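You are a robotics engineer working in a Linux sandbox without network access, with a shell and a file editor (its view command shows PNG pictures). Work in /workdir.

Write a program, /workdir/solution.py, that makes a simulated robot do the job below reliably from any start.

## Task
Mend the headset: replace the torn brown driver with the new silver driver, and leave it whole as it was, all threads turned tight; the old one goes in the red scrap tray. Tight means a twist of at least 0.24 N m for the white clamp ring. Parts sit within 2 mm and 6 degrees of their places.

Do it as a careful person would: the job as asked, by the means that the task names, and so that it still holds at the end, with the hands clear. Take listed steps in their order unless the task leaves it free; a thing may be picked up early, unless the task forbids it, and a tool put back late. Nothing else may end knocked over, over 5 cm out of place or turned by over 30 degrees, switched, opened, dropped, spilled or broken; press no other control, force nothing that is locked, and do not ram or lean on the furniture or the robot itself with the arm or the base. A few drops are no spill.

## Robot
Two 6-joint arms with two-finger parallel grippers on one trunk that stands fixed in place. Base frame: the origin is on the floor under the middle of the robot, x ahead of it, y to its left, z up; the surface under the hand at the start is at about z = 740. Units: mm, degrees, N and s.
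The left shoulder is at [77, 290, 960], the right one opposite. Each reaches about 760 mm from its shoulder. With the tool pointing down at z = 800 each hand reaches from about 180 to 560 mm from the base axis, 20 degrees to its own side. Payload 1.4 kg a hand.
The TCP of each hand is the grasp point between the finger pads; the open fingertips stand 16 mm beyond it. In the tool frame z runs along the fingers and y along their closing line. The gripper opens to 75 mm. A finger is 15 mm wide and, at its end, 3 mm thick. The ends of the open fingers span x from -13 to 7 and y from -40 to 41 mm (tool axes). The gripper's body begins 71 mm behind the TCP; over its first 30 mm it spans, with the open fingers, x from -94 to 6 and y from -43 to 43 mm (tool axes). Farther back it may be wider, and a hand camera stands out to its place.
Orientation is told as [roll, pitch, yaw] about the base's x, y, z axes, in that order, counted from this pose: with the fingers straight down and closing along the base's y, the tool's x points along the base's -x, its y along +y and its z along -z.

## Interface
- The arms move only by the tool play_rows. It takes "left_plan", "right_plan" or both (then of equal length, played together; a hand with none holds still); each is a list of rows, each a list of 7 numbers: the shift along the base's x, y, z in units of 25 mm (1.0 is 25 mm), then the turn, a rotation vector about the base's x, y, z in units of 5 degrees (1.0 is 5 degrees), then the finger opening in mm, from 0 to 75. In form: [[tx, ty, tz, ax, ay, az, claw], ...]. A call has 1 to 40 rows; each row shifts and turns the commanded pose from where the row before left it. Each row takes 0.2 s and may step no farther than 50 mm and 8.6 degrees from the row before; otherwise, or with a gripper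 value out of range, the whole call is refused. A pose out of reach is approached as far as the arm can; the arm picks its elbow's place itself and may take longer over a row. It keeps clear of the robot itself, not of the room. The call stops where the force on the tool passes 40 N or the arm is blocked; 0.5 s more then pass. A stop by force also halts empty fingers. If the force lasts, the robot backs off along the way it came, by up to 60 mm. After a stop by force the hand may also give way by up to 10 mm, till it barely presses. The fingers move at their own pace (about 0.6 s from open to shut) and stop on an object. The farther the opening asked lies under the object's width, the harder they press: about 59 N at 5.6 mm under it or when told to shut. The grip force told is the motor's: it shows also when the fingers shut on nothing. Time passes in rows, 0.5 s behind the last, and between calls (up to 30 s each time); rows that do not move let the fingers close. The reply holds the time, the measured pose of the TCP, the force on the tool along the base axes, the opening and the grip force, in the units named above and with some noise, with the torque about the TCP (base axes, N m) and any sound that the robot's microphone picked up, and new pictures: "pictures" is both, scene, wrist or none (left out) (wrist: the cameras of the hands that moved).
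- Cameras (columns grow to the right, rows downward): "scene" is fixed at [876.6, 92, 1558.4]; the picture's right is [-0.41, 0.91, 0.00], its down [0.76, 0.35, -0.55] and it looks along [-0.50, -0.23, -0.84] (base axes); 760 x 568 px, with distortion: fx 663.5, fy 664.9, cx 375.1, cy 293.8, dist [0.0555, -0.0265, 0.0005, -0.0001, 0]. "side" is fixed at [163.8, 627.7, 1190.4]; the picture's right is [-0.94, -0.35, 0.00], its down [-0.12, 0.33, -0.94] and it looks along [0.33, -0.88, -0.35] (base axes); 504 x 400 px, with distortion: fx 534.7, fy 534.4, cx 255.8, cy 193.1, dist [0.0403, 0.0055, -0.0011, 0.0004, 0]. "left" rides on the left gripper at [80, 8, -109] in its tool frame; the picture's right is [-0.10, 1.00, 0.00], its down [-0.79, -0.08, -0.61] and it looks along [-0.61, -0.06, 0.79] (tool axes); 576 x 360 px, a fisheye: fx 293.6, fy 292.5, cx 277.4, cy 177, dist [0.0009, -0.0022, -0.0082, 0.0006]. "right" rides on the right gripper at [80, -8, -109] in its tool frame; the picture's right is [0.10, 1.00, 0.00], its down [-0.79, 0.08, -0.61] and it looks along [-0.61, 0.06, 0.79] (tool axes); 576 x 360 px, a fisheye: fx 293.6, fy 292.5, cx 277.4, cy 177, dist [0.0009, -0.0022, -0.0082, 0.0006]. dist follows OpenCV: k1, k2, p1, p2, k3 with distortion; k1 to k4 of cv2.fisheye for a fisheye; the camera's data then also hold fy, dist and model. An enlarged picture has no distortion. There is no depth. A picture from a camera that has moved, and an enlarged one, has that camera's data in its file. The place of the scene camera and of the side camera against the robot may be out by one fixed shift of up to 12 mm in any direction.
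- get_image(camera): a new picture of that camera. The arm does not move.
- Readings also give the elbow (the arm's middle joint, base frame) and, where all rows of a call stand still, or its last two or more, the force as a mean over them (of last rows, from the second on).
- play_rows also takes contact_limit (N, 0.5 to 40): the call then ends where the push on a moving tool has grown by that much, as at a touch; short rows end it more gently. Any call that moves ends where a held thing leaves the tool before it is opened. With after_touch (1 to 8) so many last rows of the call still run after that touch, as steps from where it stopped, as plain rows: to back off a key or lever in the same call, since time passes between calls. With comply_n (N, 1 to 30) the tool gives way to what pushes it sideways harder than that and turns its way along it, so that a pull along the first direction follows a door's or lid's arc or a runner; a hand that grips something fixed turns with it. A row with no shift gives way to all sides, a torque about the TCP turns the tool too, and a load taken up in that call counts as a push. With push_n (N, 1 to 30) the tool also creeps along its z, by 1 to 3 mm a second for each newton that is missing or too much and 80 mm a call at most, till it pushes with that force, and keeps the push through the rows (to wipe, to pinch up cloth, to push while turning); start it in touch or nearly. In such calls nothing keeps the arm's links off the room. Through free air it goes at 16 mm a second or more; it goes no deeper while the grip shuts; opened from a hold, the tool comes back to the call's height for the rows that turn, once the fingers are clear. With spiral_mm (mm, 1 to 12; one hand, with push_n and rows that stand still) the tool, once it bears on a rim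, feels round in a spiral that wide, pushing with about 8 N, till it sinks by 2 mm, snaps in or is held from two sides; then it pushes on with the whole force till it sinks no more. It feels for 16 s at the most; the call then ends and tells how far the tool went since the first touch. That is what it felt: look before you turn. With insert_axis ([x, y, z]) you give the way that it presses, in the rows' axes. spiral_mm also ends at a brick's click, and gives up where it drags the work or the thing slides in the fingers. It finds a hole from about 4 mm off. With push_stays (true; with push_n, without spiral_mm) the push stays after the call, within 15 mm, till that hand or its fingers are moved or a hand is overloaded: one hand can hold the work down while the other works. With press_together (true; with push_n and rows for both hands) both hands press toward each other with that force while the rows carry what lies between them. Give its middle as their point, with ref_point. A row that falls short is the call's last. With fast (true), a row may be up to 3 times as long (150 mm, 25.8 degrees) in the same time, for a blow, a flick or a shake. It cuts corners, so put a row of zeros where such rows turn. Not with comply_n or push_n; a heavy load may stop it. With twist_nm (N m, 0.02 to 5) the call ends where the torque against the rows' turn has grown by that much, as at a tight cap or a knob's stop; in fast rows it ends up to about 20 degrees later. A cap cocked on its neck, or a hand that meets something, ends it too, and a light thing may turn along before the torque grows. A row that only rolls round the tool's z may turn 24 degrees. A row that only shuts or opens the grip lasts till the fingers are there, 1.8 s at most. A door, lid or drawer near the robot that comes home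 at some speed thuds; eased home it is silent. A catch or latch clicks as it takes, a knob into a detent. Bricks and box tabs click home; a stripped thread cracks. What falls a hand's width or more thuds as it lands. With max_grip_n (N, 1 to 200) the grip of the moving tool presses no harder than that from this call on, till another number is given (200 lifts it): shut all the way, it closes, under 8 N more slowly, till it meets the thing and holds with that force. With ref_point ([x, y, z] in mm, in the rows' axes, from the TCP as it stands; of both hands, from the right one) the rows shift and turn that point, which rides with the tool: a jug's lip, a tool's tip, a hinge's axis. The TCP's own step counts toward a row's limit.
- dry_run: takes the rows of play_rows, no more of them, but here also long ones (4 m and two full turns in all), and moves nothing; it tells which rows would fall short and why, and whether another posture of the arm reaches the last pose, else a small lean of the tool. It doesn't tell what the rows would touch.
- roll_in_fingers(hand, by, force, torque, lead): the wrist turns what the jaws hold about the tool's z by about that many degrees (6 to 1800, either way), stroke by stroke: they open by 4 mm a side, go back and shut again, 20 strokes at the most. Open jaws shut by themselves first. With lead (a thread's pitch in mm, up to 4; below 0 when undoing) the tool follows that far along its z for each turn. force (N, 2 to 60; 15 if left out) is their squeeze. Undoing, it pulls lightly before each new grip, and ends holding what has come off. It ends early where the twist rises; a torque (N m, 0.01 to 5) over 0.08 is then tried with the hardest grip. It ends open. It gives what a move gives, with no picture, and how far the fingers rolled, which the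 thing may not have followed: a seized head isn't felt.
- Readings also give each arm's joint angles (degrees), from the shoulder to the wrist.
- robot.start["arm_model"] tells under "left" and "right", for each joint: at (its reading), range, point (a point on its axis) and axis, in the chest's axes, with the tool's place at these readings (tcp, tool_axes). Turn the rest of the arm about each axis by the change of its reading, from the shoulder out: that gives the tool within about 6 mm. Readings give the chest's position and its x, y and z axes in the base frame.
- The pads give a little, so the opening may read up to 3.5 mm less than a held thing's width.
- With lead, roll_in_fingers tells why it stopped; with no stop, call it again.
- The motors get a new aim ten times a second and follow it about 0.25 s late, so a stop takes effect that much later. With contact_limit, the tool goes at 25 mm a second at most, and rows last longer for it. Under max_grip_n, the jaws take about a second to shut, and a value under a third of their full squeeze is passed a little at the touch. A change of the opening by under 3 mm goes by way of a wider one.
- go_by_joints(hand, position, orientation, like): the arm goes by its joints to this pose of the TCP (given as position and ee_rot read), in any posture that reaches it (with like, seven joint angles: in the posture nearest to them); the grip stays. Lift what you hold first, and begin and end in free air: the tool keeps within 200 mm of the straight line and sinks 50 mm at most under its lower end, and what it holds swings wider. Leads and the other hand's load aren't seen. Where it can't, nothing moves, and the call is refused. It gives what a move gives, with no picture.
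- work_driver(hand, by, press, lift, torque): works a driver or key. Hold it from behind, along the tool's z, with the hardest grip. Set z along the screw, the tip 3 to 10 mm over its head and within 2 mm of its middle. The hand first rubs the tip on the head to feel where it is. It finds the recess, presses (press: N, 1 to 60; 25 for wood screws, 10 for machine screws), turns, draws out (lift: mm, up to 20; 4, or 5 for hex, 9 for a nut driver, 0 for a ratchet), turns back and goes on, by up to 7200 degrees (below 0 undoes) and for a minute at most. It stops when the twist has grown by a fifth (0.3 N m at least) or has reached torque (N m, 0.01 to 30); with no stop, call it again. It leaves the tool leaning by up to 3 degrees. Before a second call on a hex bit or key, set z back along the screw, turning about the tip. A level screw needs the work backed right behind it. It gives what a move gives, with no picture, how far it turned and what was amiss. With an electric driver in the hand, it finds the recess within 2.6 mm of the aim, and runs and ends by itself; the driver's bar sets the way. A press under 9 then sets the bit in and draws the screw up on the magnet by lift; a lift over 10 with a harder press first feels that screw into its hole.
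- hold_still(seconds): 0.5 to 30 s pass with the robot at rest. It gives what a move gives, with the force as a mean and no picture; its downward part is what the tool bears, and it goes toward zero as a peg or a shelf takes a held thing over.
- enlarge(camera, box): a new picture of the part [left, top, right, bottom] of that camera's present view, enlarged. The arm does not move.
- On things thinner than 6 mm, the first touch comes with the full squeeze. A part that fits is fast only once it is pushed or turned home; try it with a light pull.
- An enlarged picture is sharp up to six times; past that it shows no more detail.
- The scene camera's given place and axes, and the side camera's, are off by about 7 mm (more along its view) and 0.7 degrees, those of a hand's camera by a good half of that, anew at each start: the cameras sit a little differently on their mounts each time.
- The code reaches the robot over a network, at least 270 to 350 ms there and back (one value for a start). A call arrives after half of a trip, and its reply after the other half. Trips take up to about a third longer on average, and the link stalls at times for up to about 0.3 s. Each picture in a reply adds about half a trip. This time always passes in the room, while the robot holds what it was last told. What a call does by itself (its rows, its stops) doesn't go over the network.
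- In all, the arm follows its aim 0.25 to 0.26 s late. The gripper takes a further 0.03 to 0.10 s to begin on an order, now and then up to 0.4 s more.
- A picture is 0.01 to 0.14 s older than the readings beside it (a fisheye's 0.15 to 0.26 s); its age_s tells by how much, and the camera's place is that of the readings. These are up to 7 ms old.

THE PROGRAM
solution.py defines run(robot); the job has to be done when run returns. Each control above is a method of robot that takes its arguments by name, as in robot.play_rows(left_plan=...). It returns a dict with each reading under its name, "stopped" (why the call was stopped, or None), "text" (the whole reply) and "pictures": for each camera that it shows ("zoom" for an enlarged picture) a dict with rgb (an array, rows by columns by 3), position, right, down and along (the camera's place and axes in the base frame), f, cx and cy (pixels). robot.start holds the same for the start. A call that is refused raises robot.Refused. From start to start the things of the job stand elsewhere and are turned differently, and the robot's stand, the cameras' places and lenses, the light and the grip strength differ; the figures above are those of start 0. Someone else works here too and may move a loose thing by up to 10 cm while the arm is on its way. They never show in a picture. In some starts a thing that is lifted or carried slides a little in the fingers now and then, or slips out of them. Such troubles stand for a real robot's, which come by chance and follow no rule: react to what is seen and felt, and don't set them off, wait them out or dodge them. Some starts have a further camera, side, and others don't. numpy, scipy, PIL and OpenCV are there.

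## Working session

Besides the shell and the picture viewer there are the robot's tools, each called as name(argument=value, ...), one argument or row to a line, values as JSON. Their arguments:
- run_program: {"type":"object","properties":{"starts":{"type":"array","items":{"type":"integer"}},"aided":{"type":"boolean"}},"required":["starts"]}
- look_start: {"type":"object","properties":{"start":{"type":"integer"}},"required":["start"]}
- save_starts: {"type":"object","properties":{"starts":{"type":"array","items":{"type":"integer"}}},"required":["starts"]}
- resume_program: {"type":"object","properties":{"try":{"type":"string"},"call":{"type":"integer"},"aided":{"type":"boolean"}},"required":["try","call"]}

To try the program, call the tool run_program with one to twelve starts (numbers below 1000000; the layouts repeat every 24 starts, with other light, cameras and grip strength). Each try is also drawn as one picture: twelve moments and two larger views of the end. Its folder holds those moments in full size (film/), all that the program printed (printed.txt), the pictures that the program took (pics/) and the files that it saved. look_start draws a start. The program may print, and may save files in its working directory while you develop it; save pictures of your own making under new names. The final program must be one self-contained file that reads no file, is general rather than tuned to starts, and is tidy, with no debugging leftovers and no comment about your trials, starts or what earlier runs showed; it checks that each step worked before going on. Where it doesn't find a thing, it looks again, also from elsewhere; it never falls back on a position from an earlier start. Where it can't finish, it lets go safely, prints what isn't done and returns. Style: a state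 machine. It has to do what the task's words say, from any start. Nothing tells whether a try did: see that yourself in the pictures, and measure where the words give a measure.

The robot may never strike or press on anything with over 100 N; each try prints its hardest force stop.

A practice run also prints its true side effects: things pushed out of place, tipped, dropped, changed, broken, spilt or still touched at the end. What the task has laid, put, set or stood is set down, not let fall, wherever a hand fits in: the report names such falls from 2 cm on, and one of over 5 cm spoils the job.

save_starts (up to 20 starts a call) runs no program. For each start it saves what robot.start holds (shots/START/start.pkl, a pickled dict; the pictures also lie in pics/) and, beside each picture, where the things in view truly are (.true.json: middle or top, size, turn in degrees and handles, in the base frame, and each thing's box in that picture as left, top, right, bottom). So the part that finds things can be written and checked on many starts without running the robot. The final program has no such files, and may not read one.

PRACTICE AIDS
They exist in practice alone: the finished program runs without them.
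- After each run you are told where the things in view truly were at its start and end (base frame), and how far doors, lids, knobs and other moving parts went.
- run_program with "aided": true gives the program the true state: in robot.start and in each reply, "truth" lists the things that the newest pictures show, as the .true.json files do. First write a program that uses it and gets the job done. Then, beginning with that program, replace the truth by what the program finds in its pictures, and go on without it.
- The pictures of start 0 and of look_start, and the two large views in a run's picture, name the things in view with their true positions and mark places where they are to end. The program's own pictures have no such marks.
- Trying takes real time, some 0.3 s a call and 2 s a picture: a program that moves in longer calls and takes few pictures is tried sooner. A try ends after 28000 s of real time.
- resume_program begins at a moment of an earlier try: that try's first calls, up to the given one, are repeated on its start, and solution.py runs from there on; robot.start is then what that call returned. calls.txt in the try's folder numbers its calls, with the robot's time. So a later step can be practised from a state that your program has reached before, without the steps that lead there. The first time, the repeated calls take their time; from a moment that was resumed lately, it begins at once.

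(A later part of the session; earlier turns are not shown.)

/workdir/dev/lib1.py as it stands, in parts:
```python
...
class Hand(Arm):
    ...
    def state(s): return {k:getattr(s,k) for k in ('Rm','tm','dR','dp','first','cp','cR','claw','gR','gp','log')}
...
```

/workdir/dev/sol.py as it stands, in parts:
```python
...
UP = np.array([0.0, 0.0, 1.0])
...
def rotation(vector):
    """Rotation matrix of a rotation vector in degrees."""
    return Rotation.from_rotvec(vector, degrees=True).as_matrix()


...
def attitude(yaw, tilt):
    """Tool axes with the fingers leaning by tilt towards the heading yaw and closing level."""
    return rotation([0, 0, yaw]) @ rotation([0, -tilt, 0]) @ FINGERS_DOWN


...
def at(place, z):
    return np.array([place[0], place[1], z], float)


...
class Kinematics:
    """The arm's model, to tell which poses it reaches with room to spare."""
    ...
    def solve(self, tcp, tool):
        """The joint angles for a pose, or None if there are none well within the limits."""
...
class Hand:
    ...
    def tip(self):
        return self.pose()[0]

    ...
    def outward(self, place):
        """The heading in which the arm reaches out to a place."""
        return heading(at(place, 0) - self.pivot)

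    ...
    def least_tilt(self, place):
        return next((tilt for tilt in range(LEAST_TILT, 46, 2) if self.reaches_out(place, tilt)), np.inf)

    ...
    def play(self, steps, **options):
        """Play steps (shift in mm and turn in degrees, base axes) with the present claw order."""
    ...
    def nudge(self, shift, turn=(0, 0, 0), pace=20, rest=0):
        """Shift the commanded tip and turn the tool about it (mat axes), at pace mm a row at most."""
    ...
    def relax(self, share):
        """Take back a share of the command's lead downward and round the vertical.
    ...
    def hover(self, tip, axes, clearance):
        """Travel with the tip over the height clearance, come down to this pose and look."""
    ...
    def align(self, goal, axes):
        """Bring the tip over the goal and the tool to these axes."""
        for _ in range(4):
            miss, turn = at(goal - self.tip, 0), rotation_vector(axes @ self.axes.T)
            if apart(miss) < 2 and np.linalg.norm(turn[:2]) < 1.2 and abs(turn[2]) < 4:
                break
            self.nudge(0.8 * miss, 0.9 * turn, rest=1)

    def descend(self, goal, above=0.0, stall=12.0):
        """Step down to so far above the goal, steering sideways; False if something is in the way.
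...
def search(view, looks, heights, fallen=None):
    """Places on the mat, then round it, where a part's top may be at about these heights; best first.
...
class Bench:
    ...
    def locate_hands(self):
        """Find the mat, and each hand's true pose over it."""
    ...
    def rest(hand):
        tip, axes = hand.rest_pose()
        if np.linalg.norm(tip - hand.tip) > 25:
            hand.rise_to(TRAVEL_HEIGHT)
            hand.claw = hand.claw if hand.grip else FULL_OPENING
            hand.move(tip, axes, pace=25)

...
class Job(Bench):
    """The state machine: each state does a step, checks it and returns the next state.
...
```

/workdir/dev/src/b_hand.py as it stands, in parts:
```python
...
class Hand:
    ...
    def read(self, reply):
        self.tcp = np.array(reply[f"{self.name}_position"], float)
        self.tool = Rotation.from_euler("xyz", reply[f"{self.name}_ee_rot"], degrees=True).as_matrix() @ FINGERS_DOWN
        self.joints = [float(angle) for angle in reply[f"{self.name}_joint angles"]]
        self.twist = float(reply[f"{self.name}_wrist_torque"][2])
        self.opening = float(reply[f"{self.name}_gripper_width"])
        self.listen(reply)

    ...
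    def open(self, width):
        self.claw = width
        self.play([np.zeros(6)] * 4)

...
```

View /workdir/dev/m.png

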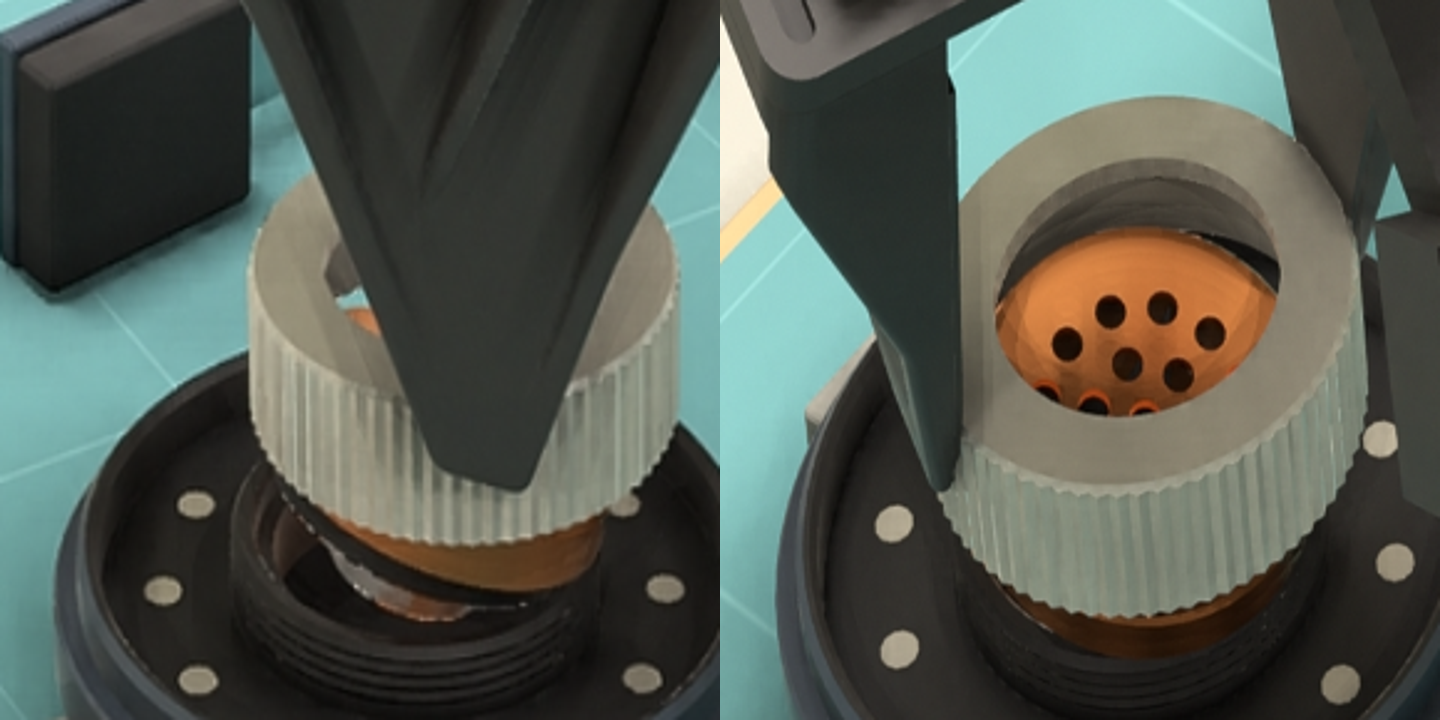

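```bash
cd /workdir/dev; cat lg.sh; cat wrap.py; sed -n 1,140p dbg.py; ls -d ../runs/05[26]_*
```

```text
#!/bin/bash
# lg.sh run pattern before after [max matches]
grep -m ${5:-1} -B${3:-10} -A${4:-3} -E "$2" /workdir/runs/$1/log.txt | cut -c1-${6:-220} | sed 's/^ *//; s/  */ /g; s/\[ /[/g'
import sys; sys.path.insert(0,'/workdir/dev')
import sol,dbg
def run(robot): dbg.main(sol,robot)
"""development hooks: log calls and keep the posed views"""
import pickle,numpy as np,cv2,time
np.set_printoptions(precision=1,suppress=True,linewidth=220)
class Count:
    def __init__(s,robot,n=0): s._r=robot; s.n=n; s.start=robot.start; s.Refused=robot.Refused; s.last=robot.start; s.truth={}
    def __getattr__(s,k):
        f=getattr(s._r,k)
        def g(**a):
            s.n+=1; r=f(**a); s.last=r
            if 'heard' in r.get('text',''): print(f'    [{s.n}] HEARD',repr(r.get('heard')))
            if r.get('stopped'): print(f'    [{s.n}] STOPPED',r['stopped'])
            if 'reach' in r.get('text','') or r.get('stopped'): print('    TEXT',r['text'].replace('\n',' | ')[:1200])
            for t in r.get('truth') or []: s.truth[t['name']]=(s.n,t)
            return r
        return g
def keep(v,name,**extra):
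    d={k:getattr(v,k) for k in ('focal','centre','fisheye','dist','axes','position','mat_colour')}; d.update(extra)
    d['png']=cv2.imencode('.png',v.rgb[:,:,::-1])[1]; d['clear']=cv2.imencode('.png',v.clear.astype(np.uint8))[1]; pickle.dump(d,open(name+'.pkl','wb'))
def load(sol,f):
    d=pickle.load(open(f,'rb')); A=d['axes']
    p=dict(rgb=cv2.imdecode(d['png'],1)[:,:,::-1].copy(),f=d['focal'][0],fy=d['focal'][1],cx=d['centre'][0],cy=d['centre'][1],model='fisheye' if d['fisheye'] else None,dist=d['dist'],right=A[:,0],down=A[:,1],along=A[:,2],position=d['position'])
    v=sol.View(p,d['mat_colour']); v.clear=cv2.imdecode(d['clear'],0).astype(np.float32); v.info={k:d[k] for k in d if k not in('png','clear')}; return v
def install(sol,verbose=True):
    H=sol.Hand; look,zoom,desc,loc=H.look,H.zoom,H.descend,H.localise; grid=sol.fit_mat_grid; ns=[]
    def grid2(v,w): r=grid(v,w); ns.append(r[1]); return r
    def rp(s): return sol.Rotation.from_matrix(s.axes@sol.FINGERS_DOWN).as_euler('xyz',degrees=True)
    def loc2(s,v,**k):
        old=s.tip; ns.clear(); ok=loc(s,v,**k)
        if verbose or not ok: print(f"    [{s.robot.n}] look {s.name[0]} {'' if ok else 'FAILED' if s.over_mat else 'side'} tip={s.tip} rpy={rp(s)} jump={s.tip-old} n={ns} w={s.opening}")
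        keep(s.view,f'v{s.robot.n:04d}w',tip=s.tip,tool=s.axes,opening=s.opening); return ok
    def zoom2(s,p,r):
        v=zoom(s,p,r); keep(v,f'v{s.robot.n:04d}z',tip=s.tip,tool=s.axes,opening=s.opening,point=np.array(p)); return v
    def desc2(s,g,*a,**k):
        n=s.robot.n; ok=desc(s,g,*a,**k)
        if verbose: print(f"    [{s.robot.n}] descend {a} {k} ok={ok} steps={s.robot.n-n} tip-goal={s.tip-g}")
        return ok
    shut=H.shut; fp=sol.fit_part; fc=sol.fit_cup
    def shut2(s,f):
        t=s.tip; shut(s,f); print(f"    [{s.robot.n}] shut {f} w={s.opening} moved={s.tip-t} lag={s.lag}")
    def fp2(v,part,g,*a,**k):
        r=fp(v,part,g,*a,**k)
        if len(a)<2: show('',part,g,r)
        return r
    fs=sol.fit_stray
    def fs2(v,part,g,*a):
        t=time.time(); r=fs(v,part,g,*a); show(f'* {time.time()-t:.0f}s',part,g,r); return r
    sol.fit_stray=fs2; sol.Bench.close_on.__defaults__=(2.5,fp2)
    def show(tag,part,g,r):
        print(f"      fit{tag} {part.name}: guess={np.array(g)}",f"top={r.top} at_h={r.at_height(g[2])} lean={r.lean:.1f}{f'@{sol.heading(r.axis):.0f}'*(r.lean>4)} q={r.quality:.2f}" if r else None)
    def fc2(v,g):
        r=fc(v,g); print("      cup",r); return r
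    stroke=sol.Bench.stroke
    def stroke2(s,d,step,done=lambda:False):
        tw=[]
        def done2(): tw.append(round(s.worker.twist,2)); return done()
        a=stroke(s,d,step,done2); print(f'    [{s.robot.n}] stroke {d} angle={a:.0f} twists={tw}'); return a
    sol.Bench.stroke=stroke2
    def look2(s):
        n=s.robot.n; r=look(s)
        if s.robot.n>n+1: print(f'    [{s.robot.n}] relook x{s.robot.n-n}')
        return r
    H.look=look2
    H.shut=shut2; sol.fit_part=fp2; sol.fit_cup=fc2
    H.localise,H.zoom,H.descend=loc2,zoom2,desc2; sol.fit_mat_grid=grid2
class Tee:
    """full log to a file; only the states and setbacks to the console"""
    def __init__(s,out,name): s.out=out; s.f=open(name,'w'); s.buf=''
    def write(s,t):
        s.f.write(t); s.f.flush(); s.buf+=t
        while '\n' in s.buf:
            l,s.buf=s.buf.split('\n',1)
            if not l.startswith('    '): s.out.write(l+'\n')
    def flush(s): s.out.flush()
    def close(s): s.f.close()
STATES='recover get_bearings loosen_pad take_pad_off unscrew_ring take_ring_off take_grille_off take_old_driver_out scrap_old_driver check_tray fit_new_driver fit_grille set_ring_on tighten_ring undo_ring fit_pad'.split()
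PARTS='PAD RING GRILLE OLD_DRIVER NEW_DRIVER'.split()
def save_job(sol,job,f):
    class P(pickle.Pickler):
        def persistent_id(s,o):
            if isinstance(o,Count): return 'robot'
            if isinstance(o,sol.Part): return next((k for k in PARTS if getattr(sol,k) is o),None) or 'U%d'%[u.upright for u in sol.UPTURNED].index(o.upright)
            if isinstance(o,sol.View): return 'view'
    gb=job.__dict__.pop('get_bearings',None)
    P(open(f,'wb')).dump(job)
def load_job(sol,f,rb):
    class U(pickle.Unpickler):
        def persistent_load(s,k): return rb if k=='robot' else None if k=='view' else sol.UPTURNED[int(k[1])] if k[0]=='U' else getattr(sol,k)
    job=U(open(f,'rb')).load()
    for h in job.hands: h.read(rb.start) if f'{h.name}_position' in rb.start else None
    job.__dict__.setdefault('tried',[])
    for h in job.hands: h.side=1 if h.name=='left' else -1; h.over_mat=True
    return job
def hook_states(sol):
    import functools
    def wrap(name):
        f=getattr(sol.Job,name)
        @functools.wraps(f)
        def g(s):
            save_job(sol,s,f'job_{s.robot.n:04d}_{name}.pk'); print(f'    == {name} at call {s.robot.n}, t={s.robot.last.get("t")}, real {time.strftime("%H:%M:%S")}'); return f(s)
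        setattr(sol.Job,name,g)
    for n in STATES:
        if hasattr(sol.Job,n): wrap(n)
def main(sol,robot,resume=None,body=None):
    import sys,glob,traceback
    out=sys.stdout; sys.stdout=Tee(out,'log.txt'); install(sol); hook_states(sol)
    try:
        if resume is None: sol.run(Count(robot))
        else:
            f=glob.glob(f'/workdir/runs/{resume[0]}/job_{resume[1]:04d}_*.pk')[-1]; rb=Count(robot,resume[1]); job=load_job(sol,f,rb)
            if body: body(job)
            else: job.get_bearings=getattr(job,f.split('job_')[1][5:-3]); job.run()
    finally: sys.stdout.close(); sys.stdout=out

def inject(sol,p,seed=None):
    """practice only: let the held part go at a random point of a carry"""
    rng=np.random.default_rng(seed); play=sol.Hand.play
    def play2(s,steps,**o):
        if s.grip and s.claw==0 and len(steps)>=4 and sol.apart(np.sum(steps,0))>50 and rng.random()<p:
            k=int(rng.integers(0,max(1,len(steps)-3))); st=steps[:k+4]; part=s.grip.part
            rows=[[*(x[:3]/25).tolist(),*(x[3:]/5).tolist(),0.0 if i<k else part.width+12] for i,x in enumerate(st)]
            s.read(s.robot.play_rows(**{f'{s.name}_plan':rows})); s.regain_aim(); s.claw=0
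            r=play(s,[np.zeros(6)]*6,pictures='both')
            names={'ear pad':'pad','clamp ring':'ring','grille':'grille','torn driver':'driver','new driver':'driver'}
            print(f'  INJECTED drop of {part.name} in row {k}/{len(steps)} at call {s.robot.n}')
            for t in r.get('truth') or []:
                if names[part.name] in t['name']: print('    TRUTH',{k:v for k,v in t.items() if k not in('box','handles')})
            raise sol.GripLost('injected')
        return play(s,steps,**o)
    sol.Hand.play=play2
../runs/052_start72
../runs/052_start74
../runs/052_start75
../runs/052_start76
../runs/052_start77
../runs/052_start79
../runs/052_start80
../runs/052_start81
../runs/052_start82
../runs/052_start86
../runs/052_start91
../runs/052_start95
../runs/056_start106
../runs/056_start111
../runs/056_start112
../runs/056_start113
../runs/056_start114
../runs/056_start118
```

```bash
cd /workdir/dev; ./lg.sh 056_start118 '== take_ring_off' 0 32 1; ls ../runs/056_start118/job_*; ls ../runs/052_start72/job_*; cat ../runs/055_start106/printed.txt | head -40
```

```text
== take_ring_off at call 434, t=623.7, real 12:54:18
[437] look l tip=[70.7 30. 65.7] rpy=[0.1 -20.9 -22.6] jump=[3.5 -0.6 -0.8] n=[270] w=66.0
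cup [64.1 31.2 0.1]
fit clamp ring: guess=[64.1 31.2 43. ] top=[64.7 31.2 45.3] at_h=[66.8 30.1 43. ] lean=0.8 q=0.96
[441] descend () {'above': 17} ok=True steps=2 tip-goal=[-0.5 0.6 18. ]
[442] look l tip=[65.9 31.7 55.4] rpy=[0.1 -20.1 -22.8] jump=[0.4 0.5 0. ] n=[262] w=66.0
cup [64.1 31.1 0. ]
fit clamp ring: guess=[64.1 31.1 43. ] top=[64.7 31.1 45.3] at_h=[67. 29.9 43. ] lean=0.6 q=0.95
[445] descend () {'above': 11.5} ok=True steps=2 tip-goal=[0. 1. 11.1]
[450] descend () {'stall': 3} ok=True steps=5 tip-goal=[-0.4 -0.2 -1.3]
[452] shut 30 w=52.8 moved=[-0.3 -0.7 1.1] lag=[2.6 1.5 3. ]
[453] look l tip=[65.6 30.8 37. ] rpy=[-0.1 -19.8 -22.8] jump=[0. 0.7 -0.2] n=[245] w=52.8
fit clamp ring: guess=[64.7 31.1 45.3] top=[64.6 31.1 45.2] at_h=[64.5 31.2 45.3] lean=0.8 q=0.78
[464] look l tip=[63. 31.7 41.7] rpy=[-0.1 -19.1 -22.8] jump=[0.2 0.6 -0.3] n=[259] w=52.8
cup [64. 31.3 -0.1]
[469] look l tip=[-78.1 90.6 33.7] rpy=[-0.1 -20.5 -22.9] jump=[1.5 -2.5 2. ] n=[313] w=52.8
[473] descend () {'above': 9} ok=True steps=2 tip-goal=[-0.5 0.1 10.2]
[474] look l tip=[-83.2 92.8 16.9] rpy=[-0.1 -19.5 -23. ] jump=[0.2 1.2 0.1] n=[270] w=52.8
[487] descend () {'stall': 4} ok=True steps=13 tip-goal=[0.2 0. 0.6]
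take grille off
== take_grille_off at call 491, t=693.6, real 12:55:37
[495] look l tip=[64.2 29.5 61. ] rpy=[-0.1 -20.1 -23.1] jump=[-2.1 -1. -1.5] n=[287] w=57.9
cup [64. 31.3 0.1]
fit grille: guess=[64. 31.3 40.9] top=[63.8 31.4 40.1] at_h=[63.1 31.8 40.9] lean=0.1 q=1.00
[498] descend () {'above': 12.6} ok=True steps=2 tip-goal=[0.4 -0.7 13.4]
[499] look l tip=[65.8 30. 49.8] rpy=[0. -20.3 -23.1] jump=[0. -0.1 0.2] n=[285] w=57.9
cup [64. 31.1 0.1]
fit grille: guess=[64. 31.1 40.9] top=[63.7 31.3 40.1] at_h=[62.9 31.7 40.9] lean=0.0 q=1.00
[501] descend () {'above': 7.1} ok=True steps=1 tip-goal=[0.4 0.1 8.6]
[505] descend () {'stall': 3} ok=True steps=4 tip-goal=[-1. 0.6 -0.8]
[507] shut 15 w=43.8 moved=[0.6 -0.3 0.5] lag=[3.3 1.1 2.6]
[508] look l tip=[65.4 32. 36.2] rpy=[-0. -20. -23.1] jump=[-0.2 0.5 -0.1] n=[247] w=43.8
fit grille: guess=[63.9 31.1 39.9] top=[64.3 32.3 40.1] at_h=[64.5 32.2 39.9] lean=0.0 q=1.00
../runs/056_start118/job_0000_get_bearings.pk
../runs/056_start118/job_0017_loosen_pad.pk
../runs/056_start118/job_0042_take_pad_off.pk
../runs/056_start118/job_0097_unscrew_ring.pk
../runs/056_start118/job_0434_take_ring_off.pk
../runs/056_start118/job_0491_take_grille_off.pk
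../runs/056_start118/job_0540_take_old_driver_out.pk
../runs/056_start118/job_0559_recover.pk
../runs/056_start118/job_0563_take_old_driver_out.pk
../runs/056_start118/job_0608_scrap_old_driver.pk
../runs/056_start118/job_0653_check_tray.pk
../runs/056_start118/job_0657_fit_new_driver.pk
../runs/056_start118/job_0821_fit_grille.pk
../runs/052_start72/job_0000_get_bearings.pk
../runs/052_start72/job_0014_loosen_pad.pk
../runs/052_start72/job_0040_take_pad_off.pk
../runs/052_start72/job_0086_unscrew_ring.pk
../runs/052_start72/job_0202_take_ring_off.pk
../runs/052_start72/job_0253_take_grille_off.pk
../runs/052_start72/job_0306_take_old_driver_out.pk
../runs/052_start72/job_0356_scrap_old_driver.pk
../runs/052_start72/job_0404_check_tray.pk
../runs/052_start72/job_0408_fit_new_driver.pk
../runs/052_start72/job_0415_recover.pk
../runs/052_start72/job_0431_fit_new_driver.pk
../runs/052_start72/job_0441_recover.pk
../runs/052_start72/job_0458_fit_new_driver.pk
../runs/052_start72/job_0469_recover.pk
../runs/052_start72/job_0486_fit_new_driver.pk
../runs/052_start72/job_0550_fit_grille.pk
../runs/052_start72/job_0627_set_ring_on.pk
../runs/052_start72/job_0701_tighten_ring.pk
../runs/052_start72/job_0860_fit_pad.pk
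get bearings
loosen pad
take pad off
unscrew ring
take ring off
take grille off
take old driver out
scrap old driver
check tray
fit new driver
  setback: the new driver does not sit level in the fingers
recover
fit new driver
  setback: the new driver did not sit in its place
recover
fit new driver
fit grille
set ring on
tighten ring
fit pad
The headset is mended.
```

```bash
cd /workdir/dev; cat > drift.py <<'E'
import re,glob,numpy as np,sys
def vec(s): return np.array([float(x) for x in s.split()])
for f in sorted(sum([glob.glob(f'../runs/{r}_*/log.txt') for r in sys.argv[1:]],[])):
    L=open(f).read().split('\n'); out=[]; state=''
    for i,l in enumerate(L):
        m=re.search(r'== (\w+)',l)
        if m: state=m.group(1)
        if ' shut ' in l and state in('take_ring_off','take_grille_off','take_old_driver_out'):
            lag=vec(re.search(r'lag=\[(.*?)\]',l).group(1))
            looks=[x for x in L[i:i+12] if ' look ' in x][:2]
            if len(looks)<2: continue
            t=[vec(re.search(r'tip=\[(.*?)\]',x).group(1)) for x in looks]; rp=vec(re.search(r'rpy=\[(.*?)\]',looks[0]).group(1))
            a=np.radians(rp[2]); R=np.array([[np.cos(a),np.sin(a),0],[-np.sin(a),np.cos(a),0],[0,0,1]])
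            d=R@(t[1]-t[0]); lg=R@lag
            out.append(f"{state[5:9]} d=({d[0]:4.1f},{d[1]:4.1f},{d[2]:4.1f}) lag=({lg[0]:4.1f},{lg[1]:4.1f},{lg[2]:4.1f})")
    print(f.split('/')[2][4:],f'{rp[1]:.0f}',' | '.join(out))
E
python3 drift.py 052 056
```

```text
start72 -13 ring d=(-2.6,-0.0, 3.7) lag=(-0.1, 1.4, 1.0) | gril d=(-0.8, 0.2, 6.1) lag=(-0.6, 0.8, 1.5) | old_ d=(-4.6, 0.3, 4.9) lag=( 0.5, 0.1, 2.4)
start74 -12 ring d=(-3.2, 0.1, 3.7) lag=( 0.4, 0.4, 1.5) | gril d=(-1.3, 0.1, 5.5) lag=( 0.9, 0.2, 1.4) | old_ d=(-4.8, 0.3, 4.5) lag=( 1.2,-1.2, 2.0)
start75 -13 ring d=(-2.2,-0.9, 3.7) lag=(-0.4,-1.0,-1.9) | gril d=(-2.7, 0.1, 4.5) lag=(-0.3, 0.5,-2.3) | gril d=(-3.3, 0.2, 4.1) lag=( 1.8,-1.5, 2.2) | gril d=(-3.4, 0.2, 3.7) lag=( 0.1,-0.1,-3.2) | gril d=(-3.7, 0.1, 5.1) lag=(-0.5,-0.0,-3.2) | gril d=(-2.9, 0.0, 5.1) lag=( 0.7, 0.1, 0.0) | old_ d=(-2.9,-1.4, 3.3) lag=( 1.7, 1.2, 1.8)
start76 -13 ring d=(-2.9, 0.0, 4.5) lag=( 0.3, 0.2, 2.3) | gril d=(-0.7, 0.0, 5.2) lag=( 0.4, 1.3, 1.9) | old_ d=(-5.8, 0.2, 4.9) lag=( 1.3, 0.7, 2.7)
start77 -12 ring d=(-2.9, 0.2, 4.0) lag=(-0.4, 0.1,-0.1) | gril d=(-0.8,-0.1, 4.6) lag=(-0.5,-0.7, 0.0) | old_ d=(-5.3, 0.0, 4.3) lag=( 1.1,-0.8, 1.7)
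start79 -13 ring d=(-2.9, 0.3, 3.8) lag=(-0.7, 1.1, 1.4) | gril d=(-0.8,-0.3, 5.0) lag=( 0.5, 0.8,-0.7) | old_ d=(-5.1, 0.3, 4.0) lag=( 1.3,-0.1, 1.7)
start80 -12 ring d=(-3.2,-0.1, 5.5) lag=( 0.5,-0.3, 1.0) | gril d=(-1.1, 0.2, 5.7) lag=( 0.6,-1.2, 1.7) | old_ d=(-5.1, 0.1, 5.7) lag=(-0.4,-1.1, 2.3)
start81 -12 ring d=(-0.8,-0.2, 4.0) lag=( 0.1, 1.6, 3.8) | gril d=(-0.7,-0.2, 4.7) lag=( 0.5, 0.1, 1.7) | old_ d=(-5.0, 0.2, 4.7) lag=( 1.0, 0.1, 4.4)
start82 -14 ring d=(-2.7, 0.0, 3.7) lag=( 1.1, 0.7,-1.3) | gril d=(-0.9, 0.2, 3.2) lag=( 1.5,-0.4, 0.3) | old_ d=(-4.9,-0.8, 3.3) lag=( 2.1, 1.6, 2.0)
start86 -16 ring d=(-1.8, 0.1, 4.8) lag=( 3.1, 0.2, 1.5) | gril d=( 0.5, 0.0, 4.0) lag=( 2.1, 0.4, 2.0) | old_ d=(-0.9, 0.1, 3.8) lag=( 2.3, 0.5, 2.1)
start91 -12 ring d=(-1.9,-0.0, 5.8) lag=( 0.2, 1.0, 2.6) | gril d=(-1.1,-0.1, 4.0) lag=(-0.8, 1.2, 0.5) | old_ d=(-5.9, 0.2, 7.4) lag=( 0.6, 0.1, 1.9)
start95 -15 ring d=(-3.1,-0.1, 4.7) lag=( 0.8, 1.6, 1.9) | gril d=(-0.5, 0.2, 4.5) lag=( 0.5, 0.3, 2.6) | old_ d=(-4.7,-0.2, 4.0) lag=( 1.7, 0.4, 2.5)
start106 -12 ring d=(-1.7,-0.3, 3.1) lag=(-1.1, 3.3, 0.8) | gril d=(-0.6,-0.0, 3.7) lag=( 1.1, 3.8, 1.3) | old_ d=(-4.5,-0.2, 3.4) lag=( 2.5, 3.6, 2.9)
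start111 -12 ring d=(-2.1, 0.1, 3.4) lag=( 1.0, 0.0, 0.6) | gril d=(-0.9, 0.2, 3.9) lag=( 1.7,-1.5,-2.5) | old_ d=(-1.7, 0.0, 6.6) lag=( 2.6,-0.5, 0.2)
start112 -23 ring d=(-2.9,-0.2, 4.9) lag=( 1.7, 1.1, 2.7) | gril d=(-1.7, 0.0, 5.3) lag=( 2.4, 1.3, 2.2) | old_ d=(-3.9,-0.1, 5.5) lag=( 1.0, 1.5, 0.8)
start113 -12 ring d=(-2.9,-0.1, 3.6) lag=( 2.8, 2.9, 1.9) | gril d=(-0.7,-0.2, 4.5) lag=( 2.1, 1.8, 1.6) | old_ d=(-5.1, 0.3, 4.1) lag=( 3.0,-0.2, 1.9)
start114 -18 ring d=(-2.3, 0.0, 3.4) lag=( 2.2,-2.4, 2.8) | gril d=(-1.0, 0.0, 4.9) lag=( 0.7,-0.3, 3.4) | old_ d=(-4.0, 0.1, 4.5) lag=( 0.5, 0.8, 4.1)
start118 -20 ring d=(-2.7,-0.2, 4.7) lag=( 1.8, 2.4, 3.0) | gril d=(-0.6,-0.1, 4.2) lag=( 2.6, 2.3, 2.6) | old_ d=(-3.0, 0.1, 4.0) lag=(-0.2, 2.7, 3.3)
```

```bash
cd /workdir/dev; sed -n 1,150p src/a_base.py
```

```text
"""Replace the torn driver of a one-ear headset.

All places are given in the mat's frame: origin in the middle of the teal mat, x away from the
robot, y along the mat to the left, z up, in mm.  The arms' own readings are several millimetres
and degrees off, so each hand finds its true pose from the mat's grid and finds the parts in the
same picture.  The job itself is the state machine in class Job.
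"""
import copy
import re
from collections import Counter
from contextlib import ExitStack, contextmanager, suppress
from dataclasses import dataclass, replace

import cv2
import numpy as np
from scipy.ndimage import map_coordinates
from scipy.optimize import least_squares
from scipy.spatial.transform import Rotation

UP = np.array([0.0, 0.0, 1.0])
FINGERS_DOWN = np.diag([-1.0, 1.0, -1.0])
CIRCLE = np.array([[np.cos(angle), np.sin(angle), 0] for angle in np.radians(range(0, 360, 10))])

MAT_HALF = np.array([156.0, 396.0])
MAT_THICKNESS = 12.0
TABLE_HEIGHT = 740.0
GRID_PITCH = 50


class Setback(Exception):
    """A step did not work out; the state machine looks again and retries."""


class GripLost(Setback):
    """A move ended because the held thing left the fingers."""


# ---------------------------------------------------------------- geometry

def rotation(vector):
    """Rotation matrix of a rotation vector in degrees."""
    return Rotation.from_rotvec(vector, degrees=True).as_matrix()


def rotation_vector(matrix):
    return Rotation.from_matrix(matrix).as_rotvec(degrees=True)


def attitude(yaw, tilt):
    """Tool axes with the fingers leaning by tilt towards the heading yaw and closing level."""
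    return rotation([0, 0, yaw]) @ rotation([0, -tilt, 0]) @ FINGERS_DOWN


def leaning(axis):
    """The least rotation that takes the vertical to this axis."""
    return rotation(np.degrees(np.cross(UP, axis)) / np.sinc(np.arccos(min(1.0, axis[2])) / np.pi))


def heading(vector):
    return float(np.degrees(np.arctan2(vector[1], vector[0])))


def wrap(angle):
    return (angle + 180) % 360 - 180


def at(place, z):
    return np.array([place[0], place[1], z], float)


def apart(a, b=(0.0, 0.0)):
    """Level distance between two places."""
    return float(np.hypot(a[0] - b[0], a[1] - b[1]))


def ground(place):
    """Height of the surface at a place: the mat, or the table beside it."""
    return 0.0 if np.all(np.abs(place[:2]) < MAT_HALF + 4) else -MAT_THICKNESS


def robust(residuals):
    """Residuals for least_squares that give outliers little weight."""
    return np.sign(residuals) * np.sqrt(np.log1p(residuals ** 2))


class Kinematics:
    """The arm's model, to tell which poses it reaches with room to spare."""

    JOINTS = [0, 1, 3, 4, 5, 6]
    LIMIT_MARGIN = 5
    MOST_ELBOW_BEND = 146

    def __init__(self, start, name):
        model = start["arm_model"][name]
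        chest = np.array(start["chest position"])
        self.rest = np.array(model["at"])[self.JOINTS]
        self.points = np.array(model["point"])[self.JOINTS] + chest
        self.axes = np.array(model["axis"])[self.JOINTS]
        self.axes /= np.linalg.norm(self.axes, axis=1, keepdims=True)
        self.tcp = np.array(model["tcp"]) + chest
        self.tool = Rotation.from_matrix(np.array(model["tool_axes"]).T).as_matrix()
        limits = np.array(model["range"], float)[self.JOINTS]
        self.low, self.high = limits[:, 0] + self.LIMIT_MARGIN, limits[:, 1] - self.LIMIT_MARGIN

    def forward(self, angles):
        turn, shift, axes, points = np.eye(3), np.zeros(3), [], []
        steps = rotation(self.axes * (angles - self.rest)[:, None])
        for axis, point, step in zip(self.axes, self.points, steps):
            axes.append(turn @ axis)
            points.append(turn @ point + shift)
            shift = turn @ (point - step @ point) + shift
            turn = turn @ step
        tcp = turn @ self.tcp + shift
        jacobian = np.vstack([np.radians(np.cross(axes, tcp - points)).T, 3 * np.array(axes).T])
        return tcp, turn @ self.tool, jacobian

    def solve(self, tcp, tool):
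        """The joint angles for a pose, or None if there are none well within the limits."""
        angles = self.rest.copy()
        for _ in range(30):
            now, now_tool, jacobian = self.forward(angles)
            error = np.r_[tcp - now, 3 * rotation_vector(tool @ now_tool.T)]
            if np.linalg.norm(error) < 0.5:
                return angles if np.all((angles > self.low) & (angles < self.high)) else None
            step = jacobian.T @ np.linalg.solve(jacobian @ jacobian.T + 0.03 * np.eye(6), error)
            angles += step * min(1, 20 / np.abs(step).max())
            angles[2], angles[4] = max(angles[2], 15), max(angles[4], 8)
        return None

    def reaches(self, tcp, tool, elbow_bend):
        angles = self.solve(tcp, tool)
        return angles is not None and elbow_bend < angles[2] < self.MOST_ELBOW_BEND


# ---------------------------------------------------------------- pictures

class View:
    """A picture with its lens, the camera's pose and two colour measures.

    warmth is log(red / the mean of green and blue) and light is log(red), both counted from the
    mat's colour.  Warmth hardly changes in shadow: 0 on the mat, about 0.4 on anything grey.
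    """

    def __init__(self, picture, mat_colour=None):
        self.rgb = picture["rgb"]
        self.focal = np.array([picture["f"], picture.get("fy", picture["f"])])
        self.centre = np.array([picture["cx"], picture["cy"]])
        self.fisheye = picture.get("model") == "fisheye"
        self.dist = picture.get("dist")
        axes = np.c_[picture["right"], picture["down"], picture["along"]]
```

```bash
cd /workdir; cat > solution.py <<'E'
import sys; sys.path.insert(0,'/workdir/dev')
import sol,dbg,pickle,numpy as np
from sol import *
def run(robot):
    np.set_printoptions(precision=1,suppress=True,linewidth=220)
    job=Job(robot); job.locate_hands()
    for h in job.hands: job.rest(h)
    data=[]
    for h,dists in zip(job.hands,((270,430),(350,490))):
        for d in dists:
            yaw=h.outward(np.array([0,100*h.side,0]))
            p=at(h.pivot+d*rotation([0,0,yaw])[:,0],72); tilt=h.least_tilt(at(p,35))
            if np.isinf(tilt): print('no',d); continue
            axes=attitude(yaw,tilt); R=rotation([0,0,yaw]).T
            for ff,gain in ((0,0),(0.35,0),(0,1.0),(0.35,0.8)):
                h.hover(p+24*UP,axes,90); h.align(p,axes); h.descend(p); h.relax(0.5); h.play([np.zeros(6)]*4)
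                s=h.tip; rec=[]
                def note():
                    rec.append(dict(tip=R@(h.tip-s),lag=R@h.lag,q=np.array(h.joints)[Kinematics.JOINTS],qc=h.kinematics.solve(h.aim_tcp,h.aim_tool),qr=h.kinematics.solve(h.tcp,h.tool)))
                note()
                for k in range(16):
                    if h.tip[2]>s[2]+16: break
                    still=h.tip[2]<s[2]+1
                    h.nudge(at(np.clip(gain*(s-h.tip),-3,3),3)+still*ff*3*R[0]); note()
                data.append(dict(hand=h.name,d=d,ff=ff,gain=gain,rec=rec))
                print(h.name,d,tilt,'ff',ff,'gain',gain,'lag0',rec[0]['lag'],'lag1',rec[-1]['lag'])
                print('   out',np.array([r['tip'][0] for r in rec])); print('   up ',np.array([r['tip'][2] for r in rec]))
        job.rest(h)
    pickle.dump(data,open('lift.pk','wb'))
E
```

```text
(no output)
```

run_program(
  starts=[118,76],
)

```text
start 118: the program ran to its end; ended at 420 s after 350 calls; force stops 0; side effects: none; picture: runs/058_start118/film.png
truly, at the start (base frame, mm): new silver driver middle [626.0, -185.0, 760.0], turned 85.0 degrees; copper grille middle [547.0, 95.0, 789.0], turned -90.0 degrees; white clamp ring middle [547.0, 95.0, 787.0], turned -90.0 degrees; grey ear pad middle [547.0, 95.0, 793.0], turned -90.0 degrees; torn brown driver middle [547.0, 95.0, 783.0], turned -90.0 degrees; scrap top [445.0, -215.0, 756.0], turned -90.0 degrees; red scrap tray middle [445.0, -215.0, 763.0], turned -90.0 degrees; one-ear headset middle [487.0, 97.0, 768.0], turned -90.0 degrees; teal work board middle [485.0, 65.0, 756.0], turned -90.0 degrees
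truly, at the end (base frame, mm): new silver driver middle [626.0, -185.0, 760.0], turned 85.0 degrees; copper grille middle [547.0, 95.0, 789.0], turned -90.0 degrees; white clamp ring middle [547.0, 95.0, 787.0], turned -90.0 degrees; grey ear pad middle [547.0, 95.0, 793.0], turned -90.0 degrees; torn brown driver middle [547.0, 95.0, 783.0], turned -90.0 degrees; scrap top [445.0, -215.0, 756.0], turned -90.0 degrees; red scrap tray middle [445.0, -215.0, 763.0], turned -90.0 degrees; one-ear headset middle [487.0, 97.0, 768.0], turned -90.0 degrees; teal work board middle [485.0, 65.0, 756.0], turned -90.0 degrees
lag1 [-3.6 -0.2 -5.2]
   out [ 0.  -3.6 -2.2  0.6 -1.6  0.5 -0.1  0.4 -0.6]
   up  [ 0.  -0.2  2.8  6.   6.   9.3 12.1 15.3 17.8]
left 270 12 ff 0.35 gain 0.8 lag0 [ 2.2 -0.5  0.6] lag1 [-2.7 -0.  -4.6]
   out [ 0.  -2.3 -0.8 -0.1 -1.   0.2  0.8 -1.   0.5]
   up  [ 0.  -0.1  2.8  5.   6.8  9.4 12.2 15.6 18.4]
left 430 12 ff 0 gain 0 lag0 [-0.1 -0.2  2.1] lag1 [-3.  -0.  -9.2]
   out [ 0.  -1.9 -2.1 -2.4 -2.3 -2.4 -1.7 -1.  -1.2 -2.3 -2.8]
   up  [ 0.   0.6  1.6  3.9  6.   8.1 10.9 13.  14.4 15.8 18.1]
left 430 12 ff 0.35 gain 0 lag0 [0.8 1.1 2.4] lag1 [-4.9  0.9 -9.3]
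   out [ 0.  -2.2  0.  -0.3 -1.5 -1.7 -3.5 -2.1 -2.9 -4.2 -3.5]
   up  [ 0.  -0.3  3.9  5.5  5.7  7.7  8.2 10.6 12.4 14.6 17.7]
left 430 12 ff 0 gain 1.0 lag0 [0.3 0.9 1.7] lag1 [-3.6 -0.6 -5.9]
   out [ 0.  -1.6  0.3 -0.7 -0.3  0.  -0.9  0.  -1.5  0.8]
   up  [ 0.   0.1  3.9  5.1  7.8 10.1 11.6 13.9 14.4 18.9]
left 430 12 ff 0.35 gain 0.8 lag0 [-0.7  0.1  1.2] lag1 [-4.2  1.  -7.8]
   out [ 0.   0.7 -0.  -0.4  0.3  0.2 -1.7 -1.  -0.8 -0.1]
   up  [ 0.   2.   3.9  4.7  7.3  9.2  9.3 13.  14.5 17.6]
right 350 12 ff 0 gain 0 lag0 [ 0.3 -0.6  1.7] lag1 [-3.4 -0.5 -5.8]
   out [ 0.  -2.3 -4.7 -5.3 -4.4 -4.  -4.2 -4.6 -3.7]
   up  [ 0.   0.3  0.7  2.3  4.9  7.8 10.8 14.4 16.8]
right 350 12 ff 0.35 gain 0 lag0 [1.7 0.  1.6] lag1 [-3.8  0.3 -6.7]
   out [ 0.  -1.7 -2.2 -3.4 -2.2 -2.5 -3.3 -3.2 -3.4]
   up  [ 0.  -0.   1.1  2.4  5.2  6.9 10.1 12.9 16. ]
right 350 12 ff 0 gain 1.0 lag0 [ 1.8 -0.4  2.2] lag1 [-3.5  0.7 -6.7]
   out [ 0.  -0.9 -3.3  0.4 -1.7  1.2 -0.2 -0.9  0.  -0.1]
   up  [ 0.   0.2  0.6  5.3  6.3  9.3 10.  12.2 14.6 18.4]
right 350 12 ff 0.35 gain 0.8 lag0 [0.7 0.8 1.5] lag1 [-4.  -0.6 -6.3]
   out [ 0.  -2.5  2.4 -0.5 -1.   0.3  0.5 -0.8 -1.2 -0.4]
   up  [ 0.  -0.1  5.4  5.4  6.3  9.2 11.1 12.4 15.8 19.4]
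right 490 12 ff 0 gain 0 lag0 [-0.5  0.1  2.7] lag1 [-2.  -0.5 -5.4]
   out [ 0.   0.3 -0.8 -1.  -1.1 -2.  -1.6 -2.  -1.6]
   up  [ 0.   1.4  2.8  4.9  6.3  7.4 10.8 13.1 16. ]
right 490 12 ff 0.35 gain 0 lag0 [ 1.6 -0.4  1.5] lag1 [-0.9  0.5 -3.6]
   out [ 0.  -2.2 -0.2 -0.1  0.9  0.2 -0.9 -1.6 -0.4]
   up  [ 0.  -0.1  4.2  8.  11.6 13.  12.9 15.2 19. ]
right 490 12 ff 0 gain 1.0 lag0 [0.8 0.8 0.8] lag1 [0.3 0.6 1.7]
   out [ 0.  -1.6  0.4 -0.6  0.9 -1.1 -0.8 -1.9  4.1]
   up  [ 0.   0.1  4.2  5.6  9.2  9.9 13.2 14.  24.8]
right 490 12 ff 0.35 gain 0.8 lag0 [ 1.2 -0.1  1.7] lag1 [0.5 0.4 0.3]
   out [ 0.  -0.4  0.5 -1.4  0.1 -0.4  1.6]
   up  [ 0.   1.4  4.3  4.6  9.4 11.6 16.6]

start 76: the program ran to its end; ended at 388 s after 341 calls; force stops 0; side effects: none; picture: runs/058_start76/film.png
truly, at the start (base frame, mm): new silver driver middle [503.0, -7.0, 760.0], turned 123.0 degrees; copper grille middle [447.0, 195.0, 789.0], turned -90.0 degrees; white clamp ring middle [447.0, 195.0, 787.0], turned -90.0 degrees; grey ear pad middle [447.0, 195.0, 793.0], turned -90.0 degrees; torn brown driver middle [447.0, 195.0, 783.0], turned -90.0 degrees; scrap top [495.0, -107.0, 756.0], turned 7.0 degrees; one-ear headset middle [387.0, 198.0, 768.0], turned -90.0 degrees; teal work board middle [385.0, 165.0, 756.0], turned -90.0 degrees; red scrap tray middle [495.0, -107.0, 763.0], turned 7.0 degrees; headset leaflet middle [712.0, 170.0, 873.0], turned -83.0 degrees
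truly, at the end (base frame, mm): new silver driver middle [503.0, -7.0, 760.0], turned 123.0 degrees; copper grille middle [447.0, 195.0, 789.0], turned -90.0 degrees; white clamp ring middle [447.0, 195.0, 787.0], turned -90.0 degrees; grey ear pad middle [447.0, 195.0, 793.0], turned -90.0 degrees; torn brown driver middle [447.0, 195.0, 783.0], turned -90.0 degrees; scrap top [495.0, -107.0, 756.0], turned 7.0 degrees; one-ear headset middle [387.0, 198.0, 768.0], turned -90.0 degrees; red scrap tray middle [495.0, -107.0, 763.0], turned 7.0 degrees; teal work board middle [385.0, 165.0, 756.0], turned -90.0 degrees
-3.2  0.3 -4.8]
   out [ 0.  -1.9 -1.8 -1.2  0.8 -1.3  0.   0.3  0. ]
   up  [ 0.   0.   1.7  4.   6.9  9.1 12.3 15.1 18.3]
left 270 12 ff 0.35 gain 0.8 lag0 [ 1.8 -0.   0.8] lag1 [-2.3 -0.1 -4.9]
   out [ 0.  -2.  -0.   0.  -1.8 -0.   0.8  0.8 -0.3]
   up  [ 0.   0.2  3.1  4.2  5.9  9.2 12.  15.  18.4]
left 430 12 ff 0 gain 0 lag0 [ 2.9 -0.5  2.7] lag1 [-2.9 -0.2 -9.5]
   out [ 0.  -2.3 -3.4 -5.1 -5.  -4.5 -5.3 -6.6 -6.5 -6.1 -5.8]
   up  [ 0.   0.   0.4  1.3  2.7  5.5  6.5  8.2 11.9 14.4 18. ]
left 430 12 ff 0.35 gain 0 lag0 [2.4 0.2 2.5] lag1 [-2.1  0.4 -9.3]
   out [ 0.  -1.8 -1.3 -1.1 -1.  -1.4 -3.1 -2.2 -2.9 -2.8 -2.4]
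   up  [ 0.  -0.1  2.7  4.7  6.4  7.8  9.2 11.3 13.3 15.  18.3]
left 430 12 ff 0 gain 1.0 lag0 [3.2 0.3 2.9] lag1 [-0.4 -0.1 -3. ]
   out [ 0.  -1.6 -3.   2.8  1.6  0.1 -2.9 -3.1  2.4]
   up  [ 0.   0.1  0.8  8.   8.4  8.4  8.5 11.4 18.1]
left 430 12 ff 0.35 gain 0.8 lag0 [ 2.8 -0.3  2.3] lag1 [-1.6 -0.3 -5.9]
   out [ 0.  -2.2  2.1  0.6 -1.2 -0.7 -0.2 -1.1 -0.4  0.2]
   up  [ 0.   0.   5.6  6.   6.4  9.1 11.8 13.3 15.7 19. ]
right 350 12 ff 0 gain 0 lag0 [ 1.8 -0.5  1.3] lag1 [-2.8 -0.6 -7.6]
   out [ 0.  -2.1 -4.7 -6.2 -5.4 -5.4 -5.1 -5.3 -4.7 -4.6]
   up  [ 0.   0.2  0.2  1.   4.1  6.2  8.5 12.2 15.8 18.3]
right 350 12 ff 0.35 gain 0 lag0 [ 2.1 -0.5  1.5] lag1 [-3.5 -1.2 -7.7]
   out [ 0.  -2.2 -2.3 -2.2 -4.  -3.4 -3.8 -3.7 -4.3 -3.7]
   up  [ 0.  -0.   1.8  3.8  5.   7.4  9.5 12.3 15.8 17.9]
right 350 12 ff 0 gain 1.0 lag0 [ 2.3 -0.3  1.3] lag1 [-3.7 -0.9 -7.7]
   out [ 0.  -2.7 -1.7 -0.7  0.2 -0.2  0.  -1.2 -0.5  0.6]
   up  [ 0.   0.2  2.4  5.2  7.7  9.2 11.2 12.3 15.2 18.2]
right 350 12 ff 0.35 gain 0.8 lag0 [ 1.8 -0.5  1. ] lag1 [-3.3 -0.6 -7.8]
   out [ 0.  -2.   0.5 -0.5  0.1 -1.1 -0.2 -0.9 -0.4  0.6]
   up  [ 0.   0.1  4.5  5.6  7.5  9.  10.9 12.4 15.2 18.5]
right 490 12 ff 0 gain 0 lag0 [1.2 0.6 1.5] lag1 [-1.3  0.3 -6. ]
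   out [ 0.  -2.2 -3.3 -2.7 -2.5 -3.2 -3.3 -3.9 -2.6]
   up  [ 0.   0.1  1.5  3.5  6.8  9.  10.7 12.7 16.6]
right 490 12 ff 0.35 gain 0 lag0 [0.5 1.  0.2] lag1 [-1.6  0.7 -3.6]
   out [ 0.  -1.3  0.8  1.2  0.8  0.7 -0.   0. ]
   up  [ 0.   0.8  5.2  7.9 10.4 12.6 14.2 17.3]
right 490 12 ff 0 gain 1.0 lag0 [1.4 1.2 0.7] lag1 [-1.   0.9 -2.3]
   out [ 0.  -1.8 -0.7  1.4  0.8 -1.2 -1.5  0.7]
   up  [ 0.  -0.3  4.1  8.9  9.7 10.1 12.7 18. ]
right 490 12 ff 0.35 gain 0.8 lag0 [-0.2  0.1 -0.1] lag1 [-1.4 -0.2 -3.5]
   out [ 0.  -1.   0.6  0.5  0.1 -0.7  0.2  0.1]
   up  [ 0.   1.2  5.   6.4  9.4  9.9 14.2 17.6]
```

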